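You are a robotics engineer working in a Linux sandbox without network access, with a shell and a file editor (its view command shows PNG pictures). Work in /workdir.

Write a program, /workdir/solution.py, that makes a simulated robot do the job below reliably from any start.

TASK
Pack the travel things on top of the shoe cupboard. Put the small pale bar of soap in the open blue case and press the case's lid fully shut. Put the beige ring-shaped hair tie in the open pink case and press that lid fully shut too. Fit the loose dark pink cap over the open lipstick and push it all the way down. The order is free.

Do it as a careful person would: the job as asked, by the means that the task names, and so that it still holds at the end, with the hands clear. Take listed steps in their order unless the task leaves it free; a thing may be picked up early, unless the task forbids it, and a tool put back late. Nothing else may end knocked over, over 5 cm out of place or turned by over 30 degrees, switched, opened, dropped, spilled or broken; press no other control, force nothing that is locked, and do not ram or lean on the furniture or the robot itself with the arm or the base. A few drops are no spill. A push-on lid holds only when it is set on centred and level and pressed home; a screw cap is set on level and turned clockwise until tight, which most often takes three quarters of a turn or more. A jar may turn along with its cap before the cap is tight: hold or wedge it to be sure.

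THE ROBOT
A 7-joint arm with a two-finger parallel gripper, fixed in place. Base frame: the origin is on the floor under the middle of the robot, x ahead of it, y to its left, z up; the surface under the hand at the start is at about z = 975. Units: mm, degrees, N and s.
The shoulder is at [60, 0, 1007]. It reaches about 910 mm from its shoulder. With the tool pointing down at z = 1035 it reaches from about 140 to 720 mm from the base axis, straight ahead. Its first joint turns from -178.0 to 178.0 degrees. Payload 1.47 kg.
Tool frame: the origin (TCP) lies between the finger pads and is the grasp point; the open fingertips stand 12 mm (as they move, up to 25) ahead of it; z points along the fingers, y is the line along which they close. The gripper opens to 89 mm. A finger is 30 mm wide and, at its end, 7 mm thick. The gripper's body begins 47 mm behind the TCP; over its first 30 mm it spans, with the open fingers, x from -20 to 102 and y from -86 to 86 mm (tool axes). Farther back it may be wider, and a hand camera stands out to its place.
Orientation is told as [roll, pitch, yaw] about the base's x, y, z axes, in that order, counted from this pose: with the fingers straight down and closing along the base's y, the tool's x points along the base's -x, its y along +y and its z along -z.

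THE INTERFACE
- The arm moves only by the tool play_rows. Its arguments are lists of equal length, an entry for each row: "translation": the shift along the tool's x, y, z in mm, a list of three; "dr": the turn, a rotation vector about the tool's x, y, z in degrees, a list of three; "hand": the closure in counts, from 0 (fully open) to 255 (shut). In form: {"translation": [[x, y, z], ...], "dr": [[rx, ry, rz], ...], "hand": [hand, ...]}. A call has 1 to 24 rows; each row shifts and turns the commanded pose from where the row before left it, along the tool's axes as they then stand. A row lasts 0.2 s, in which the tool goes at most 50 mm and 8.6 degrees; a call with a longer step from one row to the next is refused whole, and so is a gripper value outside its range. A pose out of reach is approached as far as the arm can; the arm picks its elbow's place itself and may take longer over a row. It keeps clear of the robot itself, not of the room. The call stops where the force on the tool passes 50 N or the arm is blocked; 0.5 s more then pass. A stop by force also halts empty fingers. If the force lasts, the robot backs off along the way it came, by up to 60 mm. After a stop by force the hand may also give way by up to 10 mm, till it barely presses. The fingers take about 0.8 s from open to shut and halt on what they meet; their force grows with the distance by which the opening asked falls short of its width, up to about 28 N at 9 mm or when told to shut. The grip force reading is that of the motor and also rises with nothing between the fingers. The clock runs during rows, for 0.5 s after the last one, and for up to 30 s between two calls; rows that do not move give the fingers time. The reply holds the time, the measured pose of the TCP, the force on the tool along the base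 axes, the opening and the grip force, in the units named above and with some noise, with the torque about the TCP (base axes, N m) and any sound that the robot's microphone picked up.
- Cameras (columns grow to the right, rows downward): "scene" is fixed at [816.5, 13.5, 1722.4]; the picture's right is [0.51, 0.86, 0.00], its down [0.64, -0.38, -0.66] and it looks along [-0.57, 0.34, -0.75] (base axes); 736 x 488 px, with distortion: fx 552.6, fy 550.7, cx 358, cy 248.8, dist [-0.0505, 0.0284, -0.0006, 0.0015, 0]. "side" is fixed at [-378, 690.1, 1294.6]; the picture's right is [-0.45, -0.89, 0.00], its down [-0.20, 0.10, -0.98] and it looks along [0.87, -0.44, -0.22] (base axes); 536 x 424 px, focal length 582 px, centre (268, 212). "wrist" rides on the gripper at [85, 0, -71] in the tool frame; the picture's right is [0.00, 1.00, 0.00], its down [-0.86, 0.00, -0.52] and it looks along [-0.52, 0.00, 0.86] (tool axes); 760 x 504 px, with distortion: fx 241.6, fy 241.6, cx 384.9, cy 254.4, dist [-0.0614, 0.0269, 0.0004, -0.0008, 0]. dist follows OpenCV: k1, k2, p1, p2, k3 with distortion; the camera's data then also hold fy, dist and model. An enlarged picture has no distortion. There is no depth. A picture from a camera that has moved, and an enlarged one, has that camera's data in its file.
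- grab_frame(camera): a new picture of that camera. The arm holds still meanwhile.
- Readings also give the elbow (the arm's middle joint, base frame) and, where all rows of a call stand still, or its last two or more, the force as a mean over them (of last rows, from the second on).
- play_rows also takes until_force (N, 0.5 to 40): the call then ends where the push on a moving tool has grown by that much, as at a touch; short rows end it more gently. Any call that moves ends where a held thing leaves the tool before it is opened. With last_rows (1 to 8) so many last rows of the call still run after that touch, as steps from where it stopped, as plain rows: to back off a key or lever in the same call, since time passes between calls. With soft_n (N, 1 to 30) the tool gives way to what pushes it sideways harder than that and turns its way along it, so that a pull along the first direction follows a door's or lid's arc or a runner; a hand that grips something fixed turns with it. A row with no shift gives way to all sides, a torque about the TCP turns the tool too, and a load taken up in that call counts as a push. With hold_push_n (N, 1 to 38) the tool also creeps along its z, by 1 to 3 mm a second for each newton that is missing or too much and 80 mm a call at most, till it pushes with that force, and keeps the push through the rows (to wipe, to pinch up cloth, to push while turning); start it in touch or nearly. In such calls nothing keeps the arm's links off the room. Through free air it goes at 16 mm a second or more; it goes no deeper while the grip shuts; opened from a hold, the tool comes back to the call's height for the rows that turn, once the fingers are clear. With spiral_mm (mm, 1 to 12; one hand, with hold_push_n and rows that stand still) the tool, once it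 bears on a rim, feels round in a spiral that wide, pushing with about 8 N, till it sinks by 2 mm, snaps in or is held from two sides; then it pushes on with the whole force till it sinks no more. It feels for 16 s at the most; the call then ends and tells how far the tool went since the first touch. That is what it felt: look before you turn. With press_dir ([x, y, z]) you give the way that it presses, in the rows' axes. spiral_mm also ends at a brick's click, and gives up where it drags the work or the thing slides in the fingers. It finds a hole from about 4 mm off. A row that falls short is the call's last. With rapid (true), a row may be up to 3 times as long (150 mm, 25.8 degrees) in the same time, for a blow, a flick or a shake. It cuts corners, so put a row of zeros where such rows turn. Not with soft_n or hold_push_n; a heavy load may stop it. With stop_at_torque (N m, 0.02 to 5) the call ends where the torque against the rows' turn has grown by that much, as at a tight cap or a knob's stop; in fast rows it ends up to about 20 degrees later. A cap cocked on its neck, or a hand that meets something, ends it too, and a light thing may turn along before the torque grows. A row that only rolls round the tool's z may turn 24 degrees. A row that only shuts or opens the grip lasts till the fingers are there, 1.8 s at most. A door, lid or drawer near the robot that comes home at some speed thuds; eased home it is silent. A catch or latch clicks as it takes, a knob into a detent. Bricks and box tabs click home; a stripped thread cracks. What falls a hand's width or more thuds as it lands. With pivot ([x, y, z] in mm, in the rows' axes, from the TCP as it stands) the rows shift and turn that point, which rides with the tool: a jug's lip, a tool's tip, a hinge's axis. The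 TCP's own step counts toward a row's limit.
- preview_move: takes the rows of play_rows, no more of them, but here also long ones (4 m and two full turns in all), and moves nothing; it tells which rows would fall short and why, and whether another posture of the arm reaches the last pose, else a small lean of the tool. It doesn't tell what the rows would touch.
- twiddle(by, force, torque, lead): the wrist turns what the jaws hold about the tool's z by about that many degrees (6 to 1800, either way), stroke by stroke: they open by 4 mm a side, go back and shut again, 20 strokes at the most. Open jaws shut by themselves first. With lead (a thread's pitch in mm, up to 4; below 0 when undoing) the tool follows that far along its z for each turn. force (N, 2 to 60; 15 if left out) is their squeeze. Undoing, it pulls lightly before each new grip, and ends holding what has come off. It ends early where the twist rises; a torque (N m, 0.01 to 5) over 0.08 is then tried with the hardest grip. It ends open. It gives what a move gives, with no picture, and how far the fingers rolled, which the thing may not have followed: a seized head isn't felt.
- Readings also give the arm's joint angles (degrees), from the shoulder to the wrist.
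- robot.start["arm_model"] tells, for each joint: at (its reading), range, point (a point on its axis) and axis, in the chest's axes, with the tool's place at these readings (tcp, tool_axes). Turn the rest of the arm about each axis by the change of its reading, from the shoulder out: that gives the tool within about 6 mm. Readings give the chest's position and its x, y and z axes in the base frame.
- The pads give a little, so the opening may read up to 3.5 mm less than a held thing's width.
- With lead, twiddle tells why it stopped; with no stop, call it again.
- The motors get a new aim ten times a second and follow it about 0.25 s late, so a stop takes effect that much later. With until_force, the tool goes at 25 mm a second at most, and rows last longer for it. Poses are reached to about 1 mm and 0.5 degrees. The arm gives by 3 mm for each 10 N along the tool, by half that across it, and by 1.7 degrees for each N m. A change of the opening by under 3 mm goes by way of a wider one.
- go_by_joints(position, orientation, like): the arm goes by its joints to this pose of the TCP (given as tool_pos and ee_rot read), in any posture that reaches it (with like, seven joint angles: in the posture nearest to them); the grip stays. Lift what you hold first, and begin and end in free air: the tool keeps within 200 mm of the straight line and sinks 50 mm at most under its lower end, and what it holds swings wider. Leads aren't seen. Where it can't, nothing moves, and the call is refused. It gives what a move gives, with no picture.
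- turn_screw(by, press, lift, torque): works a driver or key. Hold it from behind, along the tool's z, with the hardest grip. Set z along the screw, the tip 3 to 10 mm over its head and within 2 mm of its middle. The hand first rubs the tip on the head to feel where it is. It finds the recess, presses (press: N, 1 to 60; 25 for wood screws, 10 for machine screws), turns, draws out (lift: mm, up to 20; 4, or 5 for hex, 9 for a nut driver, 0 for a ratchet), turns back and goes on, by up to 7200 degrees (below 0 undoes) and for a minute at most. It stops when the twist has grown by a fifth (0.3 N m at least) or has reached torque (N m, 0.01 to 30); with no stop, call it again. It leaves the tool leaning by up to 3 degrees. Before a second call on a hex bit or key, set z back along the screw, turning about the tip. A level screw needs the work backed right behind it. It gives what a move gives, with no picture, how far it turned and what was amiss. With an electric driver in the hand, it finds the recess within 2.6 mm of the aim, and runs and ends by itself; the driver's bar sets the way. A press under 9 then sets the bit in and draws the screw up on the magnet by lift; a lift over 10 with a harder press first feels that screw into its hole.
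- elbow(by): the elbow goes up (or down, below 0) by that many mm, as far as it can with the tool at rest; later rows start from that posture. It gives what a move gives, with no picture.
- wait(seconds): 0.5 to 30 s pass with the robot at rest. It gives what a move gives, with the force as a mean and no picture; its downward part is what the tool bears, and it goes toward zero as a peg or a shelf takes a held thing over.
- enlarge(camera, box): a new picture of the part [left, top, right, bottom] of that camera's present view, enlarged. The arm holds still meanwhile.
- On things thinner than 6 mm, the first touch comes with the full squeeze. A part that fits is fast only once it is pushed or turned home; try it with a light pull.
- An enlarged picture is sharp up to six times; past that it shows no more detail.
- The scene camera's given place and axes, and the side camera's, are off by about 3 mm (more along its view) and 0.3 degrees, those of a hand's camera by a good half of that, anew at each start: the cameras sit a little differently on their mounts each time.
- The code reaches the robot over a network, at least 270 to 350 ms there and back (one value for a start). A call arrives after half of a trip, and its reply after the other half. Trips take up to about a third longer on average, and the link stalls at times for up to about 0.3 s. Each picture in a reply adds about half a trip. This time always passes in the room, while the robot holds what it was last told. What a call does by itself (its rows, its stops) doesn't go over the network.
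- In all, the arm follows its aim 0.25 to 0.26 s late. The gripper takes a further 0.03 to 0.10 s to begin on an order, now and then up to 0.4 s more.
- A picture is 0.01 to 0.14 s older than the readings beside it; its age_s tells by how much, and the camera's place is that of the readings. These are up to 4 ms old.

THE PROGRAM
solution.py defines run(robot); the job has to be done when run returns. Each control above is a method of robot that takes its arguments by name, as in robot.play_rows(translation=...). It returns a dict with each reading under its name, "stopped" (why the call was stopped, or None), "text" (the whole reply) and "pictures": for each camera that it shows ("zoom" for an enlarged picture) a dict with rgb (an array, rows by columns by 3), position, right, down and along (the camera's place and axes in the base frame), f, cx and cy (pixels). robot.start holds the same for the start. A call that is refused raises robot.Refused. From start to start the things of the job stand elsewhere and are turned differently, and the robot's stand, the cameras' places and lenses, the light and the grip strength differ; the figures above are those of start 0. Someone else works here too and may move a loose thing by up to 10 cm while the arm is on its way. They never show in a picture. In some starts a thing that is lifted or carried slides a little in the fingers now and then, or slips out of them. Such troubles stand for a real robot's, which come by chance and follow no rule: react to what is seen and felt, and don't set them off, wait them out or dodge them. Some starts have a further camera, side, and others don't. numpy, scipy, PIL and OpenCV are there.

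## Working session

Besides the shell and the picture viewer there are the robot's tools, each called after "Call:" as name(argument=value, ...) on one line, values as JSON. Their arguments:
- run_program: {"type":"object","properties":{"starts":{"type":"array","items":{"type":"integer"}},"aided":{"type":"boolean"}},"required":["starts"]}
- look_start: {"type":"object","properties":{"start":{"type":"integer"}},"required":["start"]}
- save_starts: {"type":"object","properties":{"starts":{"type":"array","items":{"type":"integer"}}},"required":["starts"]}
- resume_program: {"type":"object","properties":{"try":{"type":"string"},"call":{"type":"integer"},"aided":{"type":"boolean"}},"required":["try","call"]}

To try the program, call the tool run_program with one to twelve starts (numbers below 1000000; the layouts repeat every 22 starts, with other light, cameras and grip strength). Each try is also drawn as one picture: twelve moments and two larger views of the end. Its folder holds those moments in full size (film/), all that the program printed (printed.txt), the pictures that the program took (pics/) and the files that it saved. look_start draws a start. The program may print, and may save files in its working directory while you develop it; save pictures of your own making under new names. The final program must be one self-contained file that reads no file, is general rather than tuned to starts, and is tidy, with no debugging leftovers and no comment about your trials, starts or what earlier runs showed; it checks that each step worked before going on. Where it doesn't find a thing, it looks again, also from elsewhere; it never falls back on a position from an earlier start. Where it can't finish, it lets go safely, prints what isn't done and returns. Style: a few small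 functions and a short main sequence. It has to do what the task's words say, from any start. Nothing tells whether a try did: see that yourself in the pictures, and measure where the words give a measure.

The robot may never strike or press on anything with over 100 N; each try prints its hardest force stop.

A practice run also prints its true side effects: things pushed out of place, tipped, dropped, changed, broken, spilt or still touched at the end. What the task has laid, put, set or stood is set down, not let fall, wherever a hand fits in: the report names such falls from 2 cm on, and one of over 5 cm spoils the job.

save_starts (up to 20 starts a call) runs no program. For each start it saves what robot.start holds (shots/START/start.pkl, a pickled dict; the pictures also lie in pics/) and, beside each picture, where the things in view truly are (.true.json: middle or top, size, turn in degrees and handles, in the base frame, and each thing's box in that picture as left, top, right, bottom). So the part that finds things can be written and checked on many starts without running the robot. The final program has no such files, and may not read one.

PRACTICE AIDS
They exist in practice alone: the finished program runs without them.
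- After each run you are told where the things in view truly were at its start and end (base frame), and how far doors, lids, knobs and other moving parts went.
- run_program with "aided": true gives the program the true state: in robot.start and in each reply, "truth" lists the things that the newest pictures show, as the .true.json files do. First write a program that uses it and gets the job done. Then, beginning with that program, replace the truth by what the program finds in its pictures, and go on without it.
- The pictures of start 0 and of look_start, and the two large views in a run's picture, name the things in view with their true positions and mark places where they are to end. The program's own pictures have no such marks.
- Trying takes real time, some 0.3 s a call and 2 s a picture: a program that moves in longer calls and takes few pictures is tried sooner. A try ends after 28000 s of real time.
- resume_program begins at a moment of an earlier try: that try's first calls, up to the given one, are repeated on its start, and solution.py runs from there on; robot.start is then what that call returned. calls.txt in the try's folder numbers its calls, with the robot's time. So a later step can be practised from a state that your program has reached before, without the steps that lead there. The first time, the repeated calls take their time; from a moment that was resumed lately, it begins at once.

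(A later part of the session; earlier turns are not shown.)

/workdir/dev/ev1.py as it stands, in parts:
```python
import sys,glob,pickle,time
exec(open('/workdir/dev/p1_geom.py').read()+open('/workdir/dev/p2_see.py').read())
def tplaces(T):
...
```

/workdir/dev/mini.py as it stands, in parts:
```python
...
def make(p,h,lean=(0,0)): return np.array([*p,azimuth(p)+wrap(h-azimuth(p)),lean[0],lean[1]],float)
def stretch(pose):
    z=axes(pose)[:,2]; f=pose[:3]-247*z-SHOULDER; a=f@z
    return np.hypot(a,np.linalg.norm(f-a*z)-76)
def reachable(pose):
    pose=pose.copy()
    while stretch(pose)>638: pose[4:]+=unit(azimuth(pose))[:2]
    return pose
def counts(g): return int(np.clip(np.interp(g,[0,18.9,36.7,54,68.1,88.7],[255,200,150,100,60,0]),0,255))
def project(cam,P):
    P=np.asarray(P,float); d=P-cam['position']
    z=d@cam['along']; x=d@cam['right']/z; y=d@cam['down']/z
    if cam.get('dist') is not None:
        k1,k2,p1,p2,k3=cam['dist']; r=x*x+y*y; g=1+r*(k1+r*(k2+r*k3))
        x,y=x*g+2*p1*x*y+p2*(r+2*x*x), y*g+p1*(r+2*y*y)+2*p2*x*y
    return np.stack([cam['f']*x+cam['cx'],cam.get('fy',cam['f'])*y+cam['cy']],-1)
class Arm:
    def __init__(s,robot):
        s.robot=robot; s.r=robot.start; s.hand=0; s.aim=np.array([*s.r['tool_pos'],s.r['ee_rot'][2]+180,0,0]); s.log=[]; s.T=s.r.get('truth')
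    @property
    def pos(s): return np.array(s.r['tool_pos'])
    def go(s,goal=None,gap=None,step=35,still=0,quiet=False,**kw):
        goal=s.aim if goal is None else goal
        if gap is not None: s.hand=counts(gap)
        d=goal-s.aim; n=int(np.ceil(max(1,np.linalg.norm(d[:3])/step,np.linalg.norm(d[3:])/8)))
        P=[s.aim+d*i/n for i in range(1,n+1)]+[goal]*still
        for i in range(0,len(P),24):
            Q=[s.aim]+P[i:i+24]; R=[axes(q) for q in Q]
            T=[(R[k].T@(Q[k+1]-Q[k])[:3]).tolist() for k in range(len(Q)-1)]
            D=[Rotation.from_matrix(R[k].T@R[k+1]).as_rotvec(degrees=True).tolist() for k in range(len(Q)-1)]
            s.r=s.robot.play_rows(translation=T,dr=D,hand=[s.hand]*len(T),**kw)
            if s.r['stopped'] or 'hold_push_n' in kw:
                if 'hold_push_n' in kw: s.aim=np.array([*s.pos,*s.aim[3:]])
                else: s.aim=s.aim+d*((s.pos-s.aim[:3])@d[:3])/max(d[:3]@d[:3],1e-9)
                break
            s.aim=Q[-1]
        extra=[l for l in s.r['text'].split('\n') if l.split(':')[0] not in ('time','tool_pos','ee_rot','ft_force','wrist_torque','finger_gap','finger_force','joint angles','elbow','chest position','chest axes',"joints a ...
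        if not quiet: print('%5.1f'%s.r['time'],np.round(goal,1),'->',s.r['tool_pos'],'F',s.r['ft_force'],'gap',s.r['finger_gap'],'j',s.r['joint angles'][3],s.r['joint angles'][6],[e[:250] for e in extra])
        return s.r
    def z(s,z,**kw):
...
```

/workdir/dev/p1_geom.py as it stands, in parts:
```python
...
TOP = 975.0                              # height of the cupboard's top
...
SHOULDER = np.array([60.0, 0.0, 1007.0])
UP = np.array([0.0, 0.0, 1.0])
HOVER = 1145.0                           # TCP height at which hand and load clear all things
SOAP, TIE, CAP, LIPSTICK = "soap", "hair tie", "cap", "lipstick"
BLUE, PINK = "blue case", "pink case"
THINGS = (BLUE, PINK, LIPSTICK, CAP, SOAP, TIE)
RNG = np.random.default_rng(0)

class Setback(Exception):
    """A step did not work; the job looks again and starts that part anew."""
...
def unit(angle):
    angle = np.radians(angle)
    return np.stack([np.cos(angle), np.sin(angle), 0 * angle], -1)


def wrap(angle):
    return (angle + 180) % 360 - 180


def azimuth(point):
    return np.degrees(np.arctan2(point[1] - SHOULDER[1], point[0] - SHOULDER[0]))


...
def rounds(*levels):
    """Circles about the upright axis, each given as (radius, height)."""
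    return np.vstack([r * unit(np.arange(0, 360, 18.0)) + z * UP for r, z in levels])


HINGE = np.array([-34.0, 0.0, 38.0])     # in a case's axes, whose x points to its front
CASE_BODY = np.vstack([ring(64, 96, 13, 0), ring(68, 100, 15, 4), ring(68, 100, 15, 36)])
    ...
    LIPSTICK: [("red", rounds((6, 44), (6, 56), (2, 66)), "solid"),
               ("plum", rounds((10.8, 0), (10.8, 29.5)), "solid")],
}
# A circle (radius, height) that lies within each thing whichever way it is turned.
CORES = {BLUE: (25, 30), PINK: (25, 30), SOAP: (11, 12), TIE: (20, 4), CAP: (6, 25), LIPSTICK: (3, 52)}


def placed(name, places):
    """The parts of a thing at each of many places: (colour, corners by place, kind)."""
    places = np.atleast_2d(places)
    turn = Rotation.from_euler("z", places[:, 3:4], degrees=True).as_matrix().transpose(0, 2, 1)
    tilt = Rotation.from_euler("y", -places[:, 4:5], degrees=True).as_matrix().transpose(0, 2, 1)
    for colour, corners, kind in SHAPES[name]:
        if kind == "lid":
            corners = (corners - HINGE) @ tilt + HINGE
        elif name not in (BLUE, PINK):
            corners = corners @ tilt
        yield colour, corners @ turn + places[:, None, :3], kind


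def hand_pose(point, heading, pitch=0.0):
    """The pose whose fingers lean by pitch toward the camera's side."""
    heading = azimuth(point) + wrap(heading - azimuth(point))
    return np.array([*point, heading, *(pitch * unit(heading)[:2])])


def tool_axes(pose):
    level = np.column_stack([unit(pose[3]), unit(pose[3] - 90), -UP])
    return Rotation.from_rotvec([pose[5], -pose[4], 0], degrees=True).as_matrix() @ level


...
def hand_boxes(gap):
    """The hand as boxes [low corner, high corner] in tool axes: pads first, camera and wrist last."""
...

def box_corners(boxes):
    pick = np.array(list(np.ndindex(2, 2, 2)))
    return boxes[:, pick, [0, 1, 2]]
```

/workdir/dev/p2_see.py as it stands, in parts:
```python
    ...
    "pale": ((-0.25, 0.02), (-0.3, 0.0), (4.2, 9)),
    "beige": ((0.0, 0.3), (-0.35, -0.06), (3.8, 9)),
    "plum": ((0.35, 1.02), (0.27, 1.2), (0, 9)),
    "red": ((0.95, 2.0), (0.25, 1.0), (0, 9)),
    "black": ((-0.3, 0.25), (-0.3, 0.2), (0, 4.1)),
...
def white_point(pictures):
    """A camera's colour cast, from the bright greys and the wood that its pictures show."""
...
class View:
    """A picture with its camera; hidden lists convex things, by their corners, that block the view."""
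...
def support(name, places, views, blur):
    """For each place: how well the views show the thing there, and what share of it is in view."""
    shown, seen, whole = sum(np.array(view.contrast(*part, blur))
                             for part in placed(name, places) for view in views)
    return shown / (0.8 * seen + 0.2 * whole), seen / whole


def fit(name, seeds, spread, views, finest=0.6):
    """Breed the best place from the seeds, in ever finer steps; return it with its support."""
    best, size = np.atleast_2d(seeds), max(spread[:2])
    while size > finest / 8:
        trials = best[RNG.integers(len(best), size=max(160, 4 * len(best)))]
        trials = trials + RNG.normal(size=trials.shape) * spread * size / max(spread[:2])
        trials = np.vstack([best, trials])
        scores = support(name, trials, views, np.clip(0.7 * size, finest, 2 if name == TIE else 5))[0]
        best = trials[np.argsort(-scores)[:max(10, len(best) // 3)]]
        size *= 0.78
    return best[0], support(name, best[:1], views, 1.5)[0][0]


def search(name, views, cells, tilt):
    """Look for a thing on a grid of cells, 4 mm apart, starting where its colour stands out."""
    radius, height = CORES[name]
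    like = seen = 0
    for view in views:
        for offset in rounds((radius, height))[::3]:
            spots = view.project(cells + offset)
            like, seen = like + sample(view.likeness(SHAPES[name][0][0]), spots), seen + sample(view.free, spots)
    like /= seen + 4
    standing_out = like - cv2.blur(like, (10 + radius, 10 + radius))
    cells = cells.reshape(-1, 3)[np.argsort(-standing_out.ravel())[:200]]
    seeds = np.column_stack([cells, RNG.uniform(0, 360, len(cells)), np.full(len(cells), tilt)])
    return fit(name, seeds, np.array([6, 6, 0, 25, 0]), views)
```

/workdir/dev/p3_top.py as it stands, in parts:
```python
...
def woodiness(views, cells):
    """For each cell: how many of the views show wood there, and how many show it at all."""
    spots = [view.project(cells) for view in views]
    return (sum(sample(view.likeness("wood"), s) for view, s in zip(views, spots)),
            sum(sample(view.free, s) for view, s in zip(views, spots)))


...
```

View /workdir/dev/t1.png

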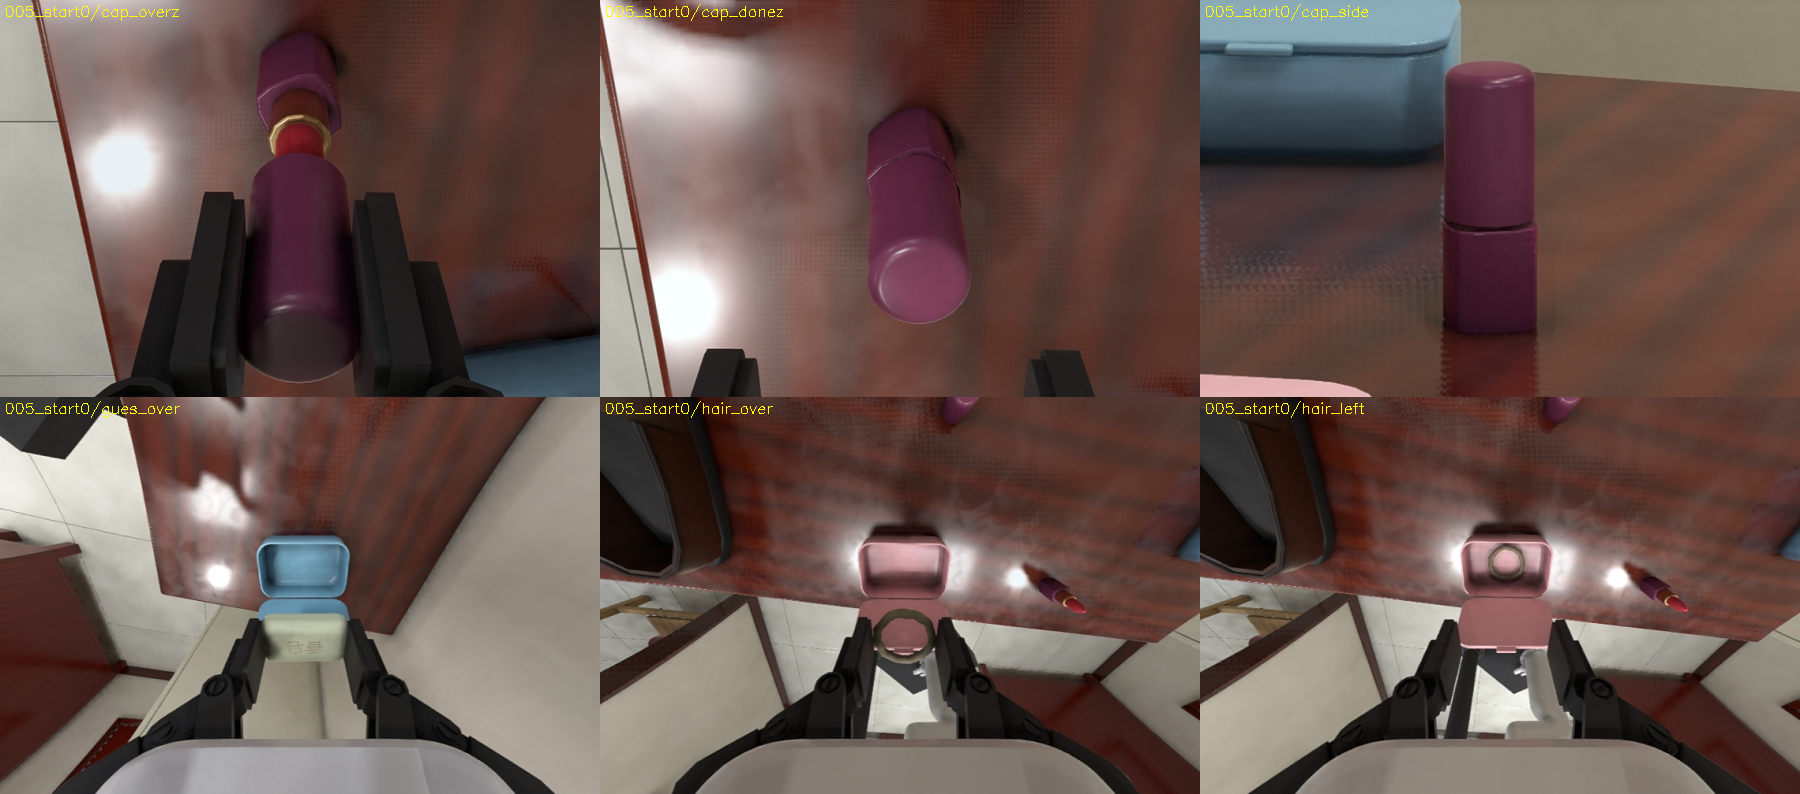

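```bash
cd /workdir; df -h . | tail -1; python - <<'E'
p='dev/p1_geom.py'; s=open(p).read()
s=s.replace('''HOVER = 1145.0                           # TCP height at which hand and load clear all things
''','''CAMERA = np.array([85.0, 0.0, -71.0])    # the wrist camera's place and axes on the tool
CAMERA_AXES = {"right": [0, 1, 0], "down": [-0.8563, 0, -0.5165], "along": [-0.5165, 0, 0.8563]}
''')
s=s.replace('''BLUE, PINK = "blue case", "pink case"
THINGS = (BLUE, PINK, LIPSTICK, CAP, SOAP, TIE)
''','''BLUE, PINK = CASES = "blue case", "pink case"
THINGS = (BLUE, PINK, CAP, LIPSTICK, SOAP, TIE)
''')
s=s.replace("elif name not in (BLUE, PINK):","elif name not in CASES:")
s=s.replace('''HINGE = np''','''def box_corners(boxes):
    """The corners of boxes that are given as [low corner, high corner]."""
    return np.array(boxes, float)[:, np.array(list(np.ndindex(2, 2, 2))), [0, 1, 2]]


HINGE = np''')
s=s[:s.rindex("\n\ndef box_corners")]
s=s.replace('''               ("plum", rounds((10.8, 0), (10.8, 29.5)), "solid")],
''','''               ("plum", rounds((10.8, 0), (10.8, 29.5)), "solid")],
    "sleeve": [("gold", rounds((7.8, 43), (7.8, 44)), "solid"), ("gold", rounds((6.2, 44)), "hole")],
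    "open pads": [("black", pad, "solid") for pad in box_corners([[[-14, 44.4, -29], [14, 52.7, 9.3]],
                                                                  [[-14, -52.7, -29], [14, -44.4, 9.3]]])],
''')
s+='''

def stretch(pose):
    """How far the arm's wrist is from the shoulder; the arm is straight at 649."""
    fingers = tool_axes(pose)[:, 2]
    flange = pose[:3] - 247 * fingers - SHOULDER
    return np.hypot(flange @ fingers, np.linalg.norm(np.cross(flange, fingers)) - 76)


def within_reach(pose):
    """The pose, leant outward as far as the arm needs it."""
    pose = pose.copy()
    while stretch(pose) > 638 and np.hypot(*pose[4:]) < 45:
        pose[4:] += 2 * unit(azimuth(pose))[:2]
    return pose


def shifted(pose, shift):
    return np.array([*(pose[:3] + shift), *pose[3:]])


def raised(pose, height):
    return shifted(pose, (height - pose[2]) * UP)


def carried(points, start, end):
    """Where points that ride with the hand get to when it goes from one pose to another."""
    return (points - start[:3]) @ tool_axes(start) @ tool_axes(end).T + end[:3]


def pose_of(position, axes, heading):
    """The hand pose with these tool axes whose heading is nearest to the given one."""
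    outward = axes[:2, 2]
    lean = outward / max(np.hypot(*outward), 1e-9) * np.degrees(np.arcsin(np.hypot(*outward)))
    ahead = Rotation.from_rotvec([-lean[1], lean[0], 0], degrees=True).apply(axes[:, 0])
    return np.array([*position, heading + wrap(np.degrees(np.arctan2(ahead[1], ahead[0])) - heading), *lean])

'''
open(p,'w').write(s)
p='dev/p2_see.py'; s=open(p).read()
s=s.replace('"beige": ((0.0, 0.3), (-0.35, -0.06), (3.8, 9)),','"beige": ((0.0, 0.3), (-0.4, -0.06), (3.4, 9)),')
s=s.replace('"red": ((0.95, 2.0), (0.25, 1.0), (0, 9)),','"red": ((0.95, 2.0), (0.25, 0.8), (0, 9)),\n    "gold": ((0.0, 0.6), (-0.9, -0.12), (4.0, 9)),')
s=s.replace('def search(name, views, cells, tilt):\n    """Look for a thing on a grid of cells, 4 mm apart, starting where its colour stands out."""','def search(name, views, cells, allowed, guess):\n    """Look for a thing near a guess, and on the allowed cells of a grid where its colour stands out."""')
s=s.replace('''    cells = cells.reshape(-1, 3)[np.argsort(-standing_out.ravel())[:200]]
    seeds = np.column_stack([cells, RNG.uniform(0, 360, len(cells)), np.full(len(cells), tilt)])
    return fit(name, seeds, np.array([6, 6, 0, 25, 0]), views)''','''    cells = cells[allowed][np.argsort(-standing_out[allowed])[:200]]
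    seeds = np.column_stack([cells, RNG.uniform(0, 360, len(cells)), np.full(len(cells), guess[4])])
    return fit(name, np.vstack([seeds, guess]), [6, 6, 0, 25, 0], views)''')
s=s.replace("    best, size = np.atleast_2d(seeds), max(spread[:2])\n    while size > finest / 8:","    best, size = np.atleast_2d(seeds), spread[0]\n    while size > finest / 8:").replace("* spread * size / max(spread[:2])","* spread * size / spread[0]")
open(p,'w').write(s)
E
cat > dev/p4_arm.py <<'E'

# ---------------------------------------------------------------- the arm

class Arm:
    """Moves through hand poses, and remembers what the fingers hold and what was heard."""

    def __init__(self, robot):
        self.robot, self.reading = robot, robot.start
        self.aim = self.measured(azimuth(robot.start["tool_pos"]) - robot.start["joint angles"][6])
        self.opening = 89.0
        self.load = None
        self.heard = ""

    def measured(self, heading=None):
        axes = Rotation.from_euler("xyz", self.reading["ee_rot"], degrees=True).as_matrix() * [-1, 1, -1]
        return pose_of(self.reading["tool_pos"], axes, self.aim[3] if heading is None else heading)

    @property
    def gap(self):
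        return self.reading["finger_gap"]

    def move(self, *goals, step=40.0, rest=0, **options):
        """Go through the goals in steps of that many mm, then rest for some rows. True if stopped on the way."""
        poses = [self.aim]
        for goal in goals:
            way = goal - poses[-1]
            rows = int(np.ceil(max(np.linalg.norm(way[:3]) / step, np.linalg.norm(way[3:]) / 8)))
            poses += list(np.linspace(poses[-1], goal, rows + 1)[1:])
        poses += [poses[-1]] * rest
        counts = int(np.interp(self.opening, [0, 18.9, 36.7, 54, 68.1, 88.7], [255, 200, 150, 100, 60, 0]))
        for first in range(0, len(poses) - 1, 24):
            part = poses[first:first + 25]
            axes = [tool_axes(pose) for pose in part]
            self.reading = self.robot.play_rows(
                translation=[((b - a)[:3] @ turn).tolist() for a, b, turn in zip(part, part[1:], axes)],
                dr=[Rotation.from_matrix(a.T @ b).as_rotvec(degrees=True).tolist() for a, b in zip(axes, axes[1:])],
                hand=[counts] * (len(part) - 1), **options)
            self.heard += " ".join(line for line in self.reading["text"].splitlines() if line.startswith("heard"))
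            self.aim = part[-1]
            if self.reading["stopped"]:
                self.aim = self.measured(azimuth(self.reading["tool_pos"]) - self.reading["joint angles"][6])
            if self.load and self.gap < self.load.width - 7:
                name, self.load = self.load.name, None
                raise Setback(f"the {name} slipped out of the fingers")
            if self.reading["stopped"]:
                return True
        return False

    def go(self, *goals, **options):
        """A move through free air."""
        if self.move(*goals, **options):
            raise Setback(f"the arm was stopped: {self.reading['stopped']}")

    def settle(self):
        """Let the arm come to rest, and count further moves from where it then is."""
        self.go(rest=2)
        self.aim = self.measured()

    def fingers(self, opening):
        self.opening = opening
        self.move(rest=5)

    def let_go(self):
        self.load = None
        self.fingers(self.gap + 8)


class Load:
    """A held thing: its place while the hand was at the pose where it took it."""

    def __init__(self, name, place, pose, width):
        self.name, self.place, self.pose, self.width = name, place, pose, width

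    def corners(self, pose):
        return carried(next(placed(self.name, self.place))[1][0], self.pose, pose)

    def pose_for(self, foot, heading, pitch):
        """The hand pose that has the thing's middle over a spot and its lowest point at that spot's height."""
        pose = hand_pose(foot, heading, pitch)
        corners = self.corners(pose)
        return shifted(pose, foot - [*corners.mean(0)[:2], corners[:, 2].min()])

E
cat > dev/p5_scene.py <<'E'

# ---------------------------------------------------------------- what is where
ENOUGH = {BLUE: 0.22, PINK: 0.22, SOAP: 0.3, TIE: 0.3, CAP: 0.35, LIPSTICK: 0.18}    # support of a true find


class Scene:
    """Where the things stand, kept up to date from the wrist camera."""

    def __init__(self, arm):
        self.arm, self.places, self.stowed = arm, {}, set()
        pictures = [arm.robot.start["pictures"][camera] for camera in ("wrist", "scene")]
        hand = box_corners(hand_boxes(arm.gap)[:11]) @ tool_axes(arm.aim).T + arm.aim[:3]
        self.top = Top([View(picture, white_point([picture]), hidden) for picture, hidden in zip(pictures, (hand, ()))])
        pictures = self.sweep(-40, 30)
        self.white, self.mount = white_point(pictures), CAMERA
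        on_tool = [View({**picture, **CAMERA_AXES, "position": CAMERA}, self.white) for picture in pictures]
        self.mount = CAMERA - fit("open pads", np.zeros((30, 5)), [3, 3, 3, 0, 0], on_tool, 0.4)[0][:3]
        views = [self.view(picture) for picture in pictures]
        self.top = Top(views)
        if not all([self.find(name, views) for name in THINGS]):
            self.survey()
        self.clutter = self.find_clutter(pictures)

    def picture(self):
        self.arm.settle()
        return self.arm.robot.grab_frame(camera="wrist")["pictures"]["wrist"]

    def sweep(self, depth, lean):
        """Three pictures along the top, from that far behind its front edge."""
        top, pictures = self.top, []
        for side in (-190, 0, 190):
            point = SHOULDER + (top.front + depth) * top.out + side * top.right
            self.arm.go(raised(hand_pose(point, top.facing, lean), 1225))
            pictures.append(self.picture())
        return pictures

    def pose_at(self, picture):
        """The hand's pose when a wrist picture was taken."""
        axes = sum(np.outer(picture[name], axis) for name, axis in CAMERA_AXES.items())
        return pose_of(picture["position"] - axes @ CAMERA, axes, self.arm.aim[3])

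    def view(self, picture, hidden=()):
        """A wrist picture with the camera's true place, and with the hand and its load masked."""
        pose = self.pose_at(picture)
        hidden = [*hidden, *(box_corners(hand_boxes(self.arm.gap)[:11]) @ tool_axes(pose).T + pose[:3])]
        if self.arm.load:
            hidden.append(self.arm.load.corners(pose))
        return View({**picture, "position": pose[:3] + tool_axes(pose) @ self.mount}, self.white, hidden)

    def loose(self):
        """The things that stand on the top by themselves."""
        return [name for name in THINGS if name not in self.stowed and not (self.arm.load and self.arm.load.name == name)]

    def find(self, name, views, radius=np.inf):
        """Find a thing anew within that radius of its last place. True if the views show it."""
        cells = self.top.cells
        guess = self.places.get(name, np.array([*cells[0, 0], 0, 100 if name in CASES else 0]))
        allowed = (np.linalg.norm(cells - guess[:3], axis=2) < radius) & (np.linalg.norm(cells - SHOULDER, axis=2) < 800)
        place, score = search(name, views, cells, allowed, guess)
        if score >= ENOUGH[name]:
            self.places[name] = place
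        return score >= ENOUGH[name]

    def survey(self):
        """Look over the whole top, and from other sides while something is missing."""
        views, missing = [], self.loose()
        for depth, lean in [(130, 17), (190, -5)] if self.arm.load else [(130, 17), (-40, 30), (190, -5)]:
            self.arm.go(*self.way_out())
            views = [self.view(picture) for picture in self.sweep(depth, lean)]
            missing = [name for name in missing if not self.find(name, views)]
            if not missing:
                return
        for name in missing:
            self.places.pop(name, None)

    def find_clutter(self, pictures):
        """Points round whatever else stands on the top, such as shoes."""
        things = [corners[0] for name in self.places for _, corners, _ in placed(name, self.places[name])]
        woody, seen = woodiness([self.view(picture, things) for picture in pictures], self.top.cells)
        taken = cv2.morphologyEx(((seen > 0.9) & (woody < 0.5)).astype(np.uint8), cv2.MORPH_CLOSE, np.ones((2, 2)))
        taken = cv2.morphologyEx(taken, cv2.MORPH_OPEN, cv2.getStructuringElement(cv2.MORPH_ELLIPSE, (11, 11)))
        outline = self.top.cells[taken > cv2.erode(taken, np.ones((3, 3)), borderValue=0)][::2]
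        return np.vstack([outline + height * UP for height in (20, 45, 70)])

    def place(self, name):
        if name not in self.places:
            raise Setback(f"the {name} is nowhere to be seen")
        return self.places[name]

    def look(self, name):
        """Find this thing and its neighbours anew from here. True if all are about where they were."""
        before = dict(self.places)
        views = [self.view(self.picture())]
        if not self.find(name, views, 130):
            self.survey()
            return False
        for other in self.loose():
            if other != name and other in before and np.linalg.norm((before[other] - before[name])[:2]) < 220:
                if support(other, before[other], views, 1.5)[1][0] > 0.7:
                    self.find(other, views, 130)
        return all(np.linalg.norm((self.places[other] - before[other])[:2]) < 8 for other in before)

    def look_at_load(self, picture):
        """Find anew how the held thing sits in the fingers."""
        load, pose = self.arm.load, self.pose_at(picture)
        turn = tool_axes(load.pose) @ tool_axes(pose).T
        camera = {name: turn @ picture[name] for name in CAMERA_AXES}
        view = View({**picture, **camera, "position": load.pose[:3] + tool_axes(load.pose) @ self.mount}, self.white)
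        load.place = fit(load.name, load.place, [3, 3, 0, 0, 0], [view], 0.3)[0]

    # ------------------------------------------------------------ room for the hand

    def obstacles(self, *left_out):
        """Points on the edges of everything on the top."""
        points = [self.clutter]
        for name in self.places:
            if name not in left_out and (name in self.loose() or name == CAP and name in self.stowed):
                for _, corners, _ in placed(name, self.places[name]):
                    points += [corners[0] + share * (np.roll(corners[0], 1, 0) - corners[0])
                               for share in (np.arange(0, 1, 0.125) if name in CASES else (0,))]
        return np.vstack(points)

    def hover(self):
        """The height at which the hand and its load pass over everything."""
        return self.obstacles()[:, 2].max() + 60

    def clearance(self, poses, gap, points, load=None):
        """The least room round the hand and its load at any of these poses."""
        boxes, top, least = hand_boxes(gap), self.top, np.inf
        if load:
            local = (load.corners(load.pose) - load.pose[:3]) @ tool_axes(load.pose)
            boxes = np.vstack([[[local.min(0), local.max(0)]], boxes])
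        corners = box_corners(boxes)
        points = points[np.linalg.norm(points[:, :2] - poses[0][:2], axis=1) < 190]
        for pose in poses:
            axes = tool_axes(pose)
            local = ((points - pose[:3]) @ axes)[:, None]
            apart = np.maximum(np.maximum(boxes[:, 0] - local, local - boxes[:, 1]), 0)
            hand = corners @ axes.T + pose[:3] - SHOULDER
            least = min(least, np.sqrt((apart ** 2).sum(2).min(initial=1e6)), top.back - (hand @ top.out).max() - 2,
                        top.ends[1] + 110 - (hand @ top.right).max(), hand[-10:, :, 2].min() + SHOULDER[2] - TOP)
        return least

    def column(self, pose):
        """The way from a pose straight up to the hover height."""
        return [within_reach(raised(pose, z)) for z in np.linspace(pose[2], max(pose[2], self.hover()), 6)]

    def off_the_wall(self, pose):
        """The pose, drawn back so that the camera can swing round."""
        excess = max((pose[:3] - SHOULDER) @ self.top.out - self.top.back + 150, 0)
        return within_reach(np.array([*(pose[:3] - excess * self.top.out), pose[3], 0, 0]))

    def way_out(self):
        way = self.column(self.arm.aim)[1:]
        return [*way, self.off_the_wall(way[-1])]

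    def travel(self, pose):
        """Go to the hover height over a pose."""
        over = self.column(pose)[-1]
        if np.abs(over - self.arm.aim)[[0, 1, 3]].max() > 15:
            self.arm.go(*self.way_out(), self.off_the_wall(over), over)
        else:
            self.arm.go(over)

E
```

```text
/dev/vda        252G  1.9G   80G   3% /
```

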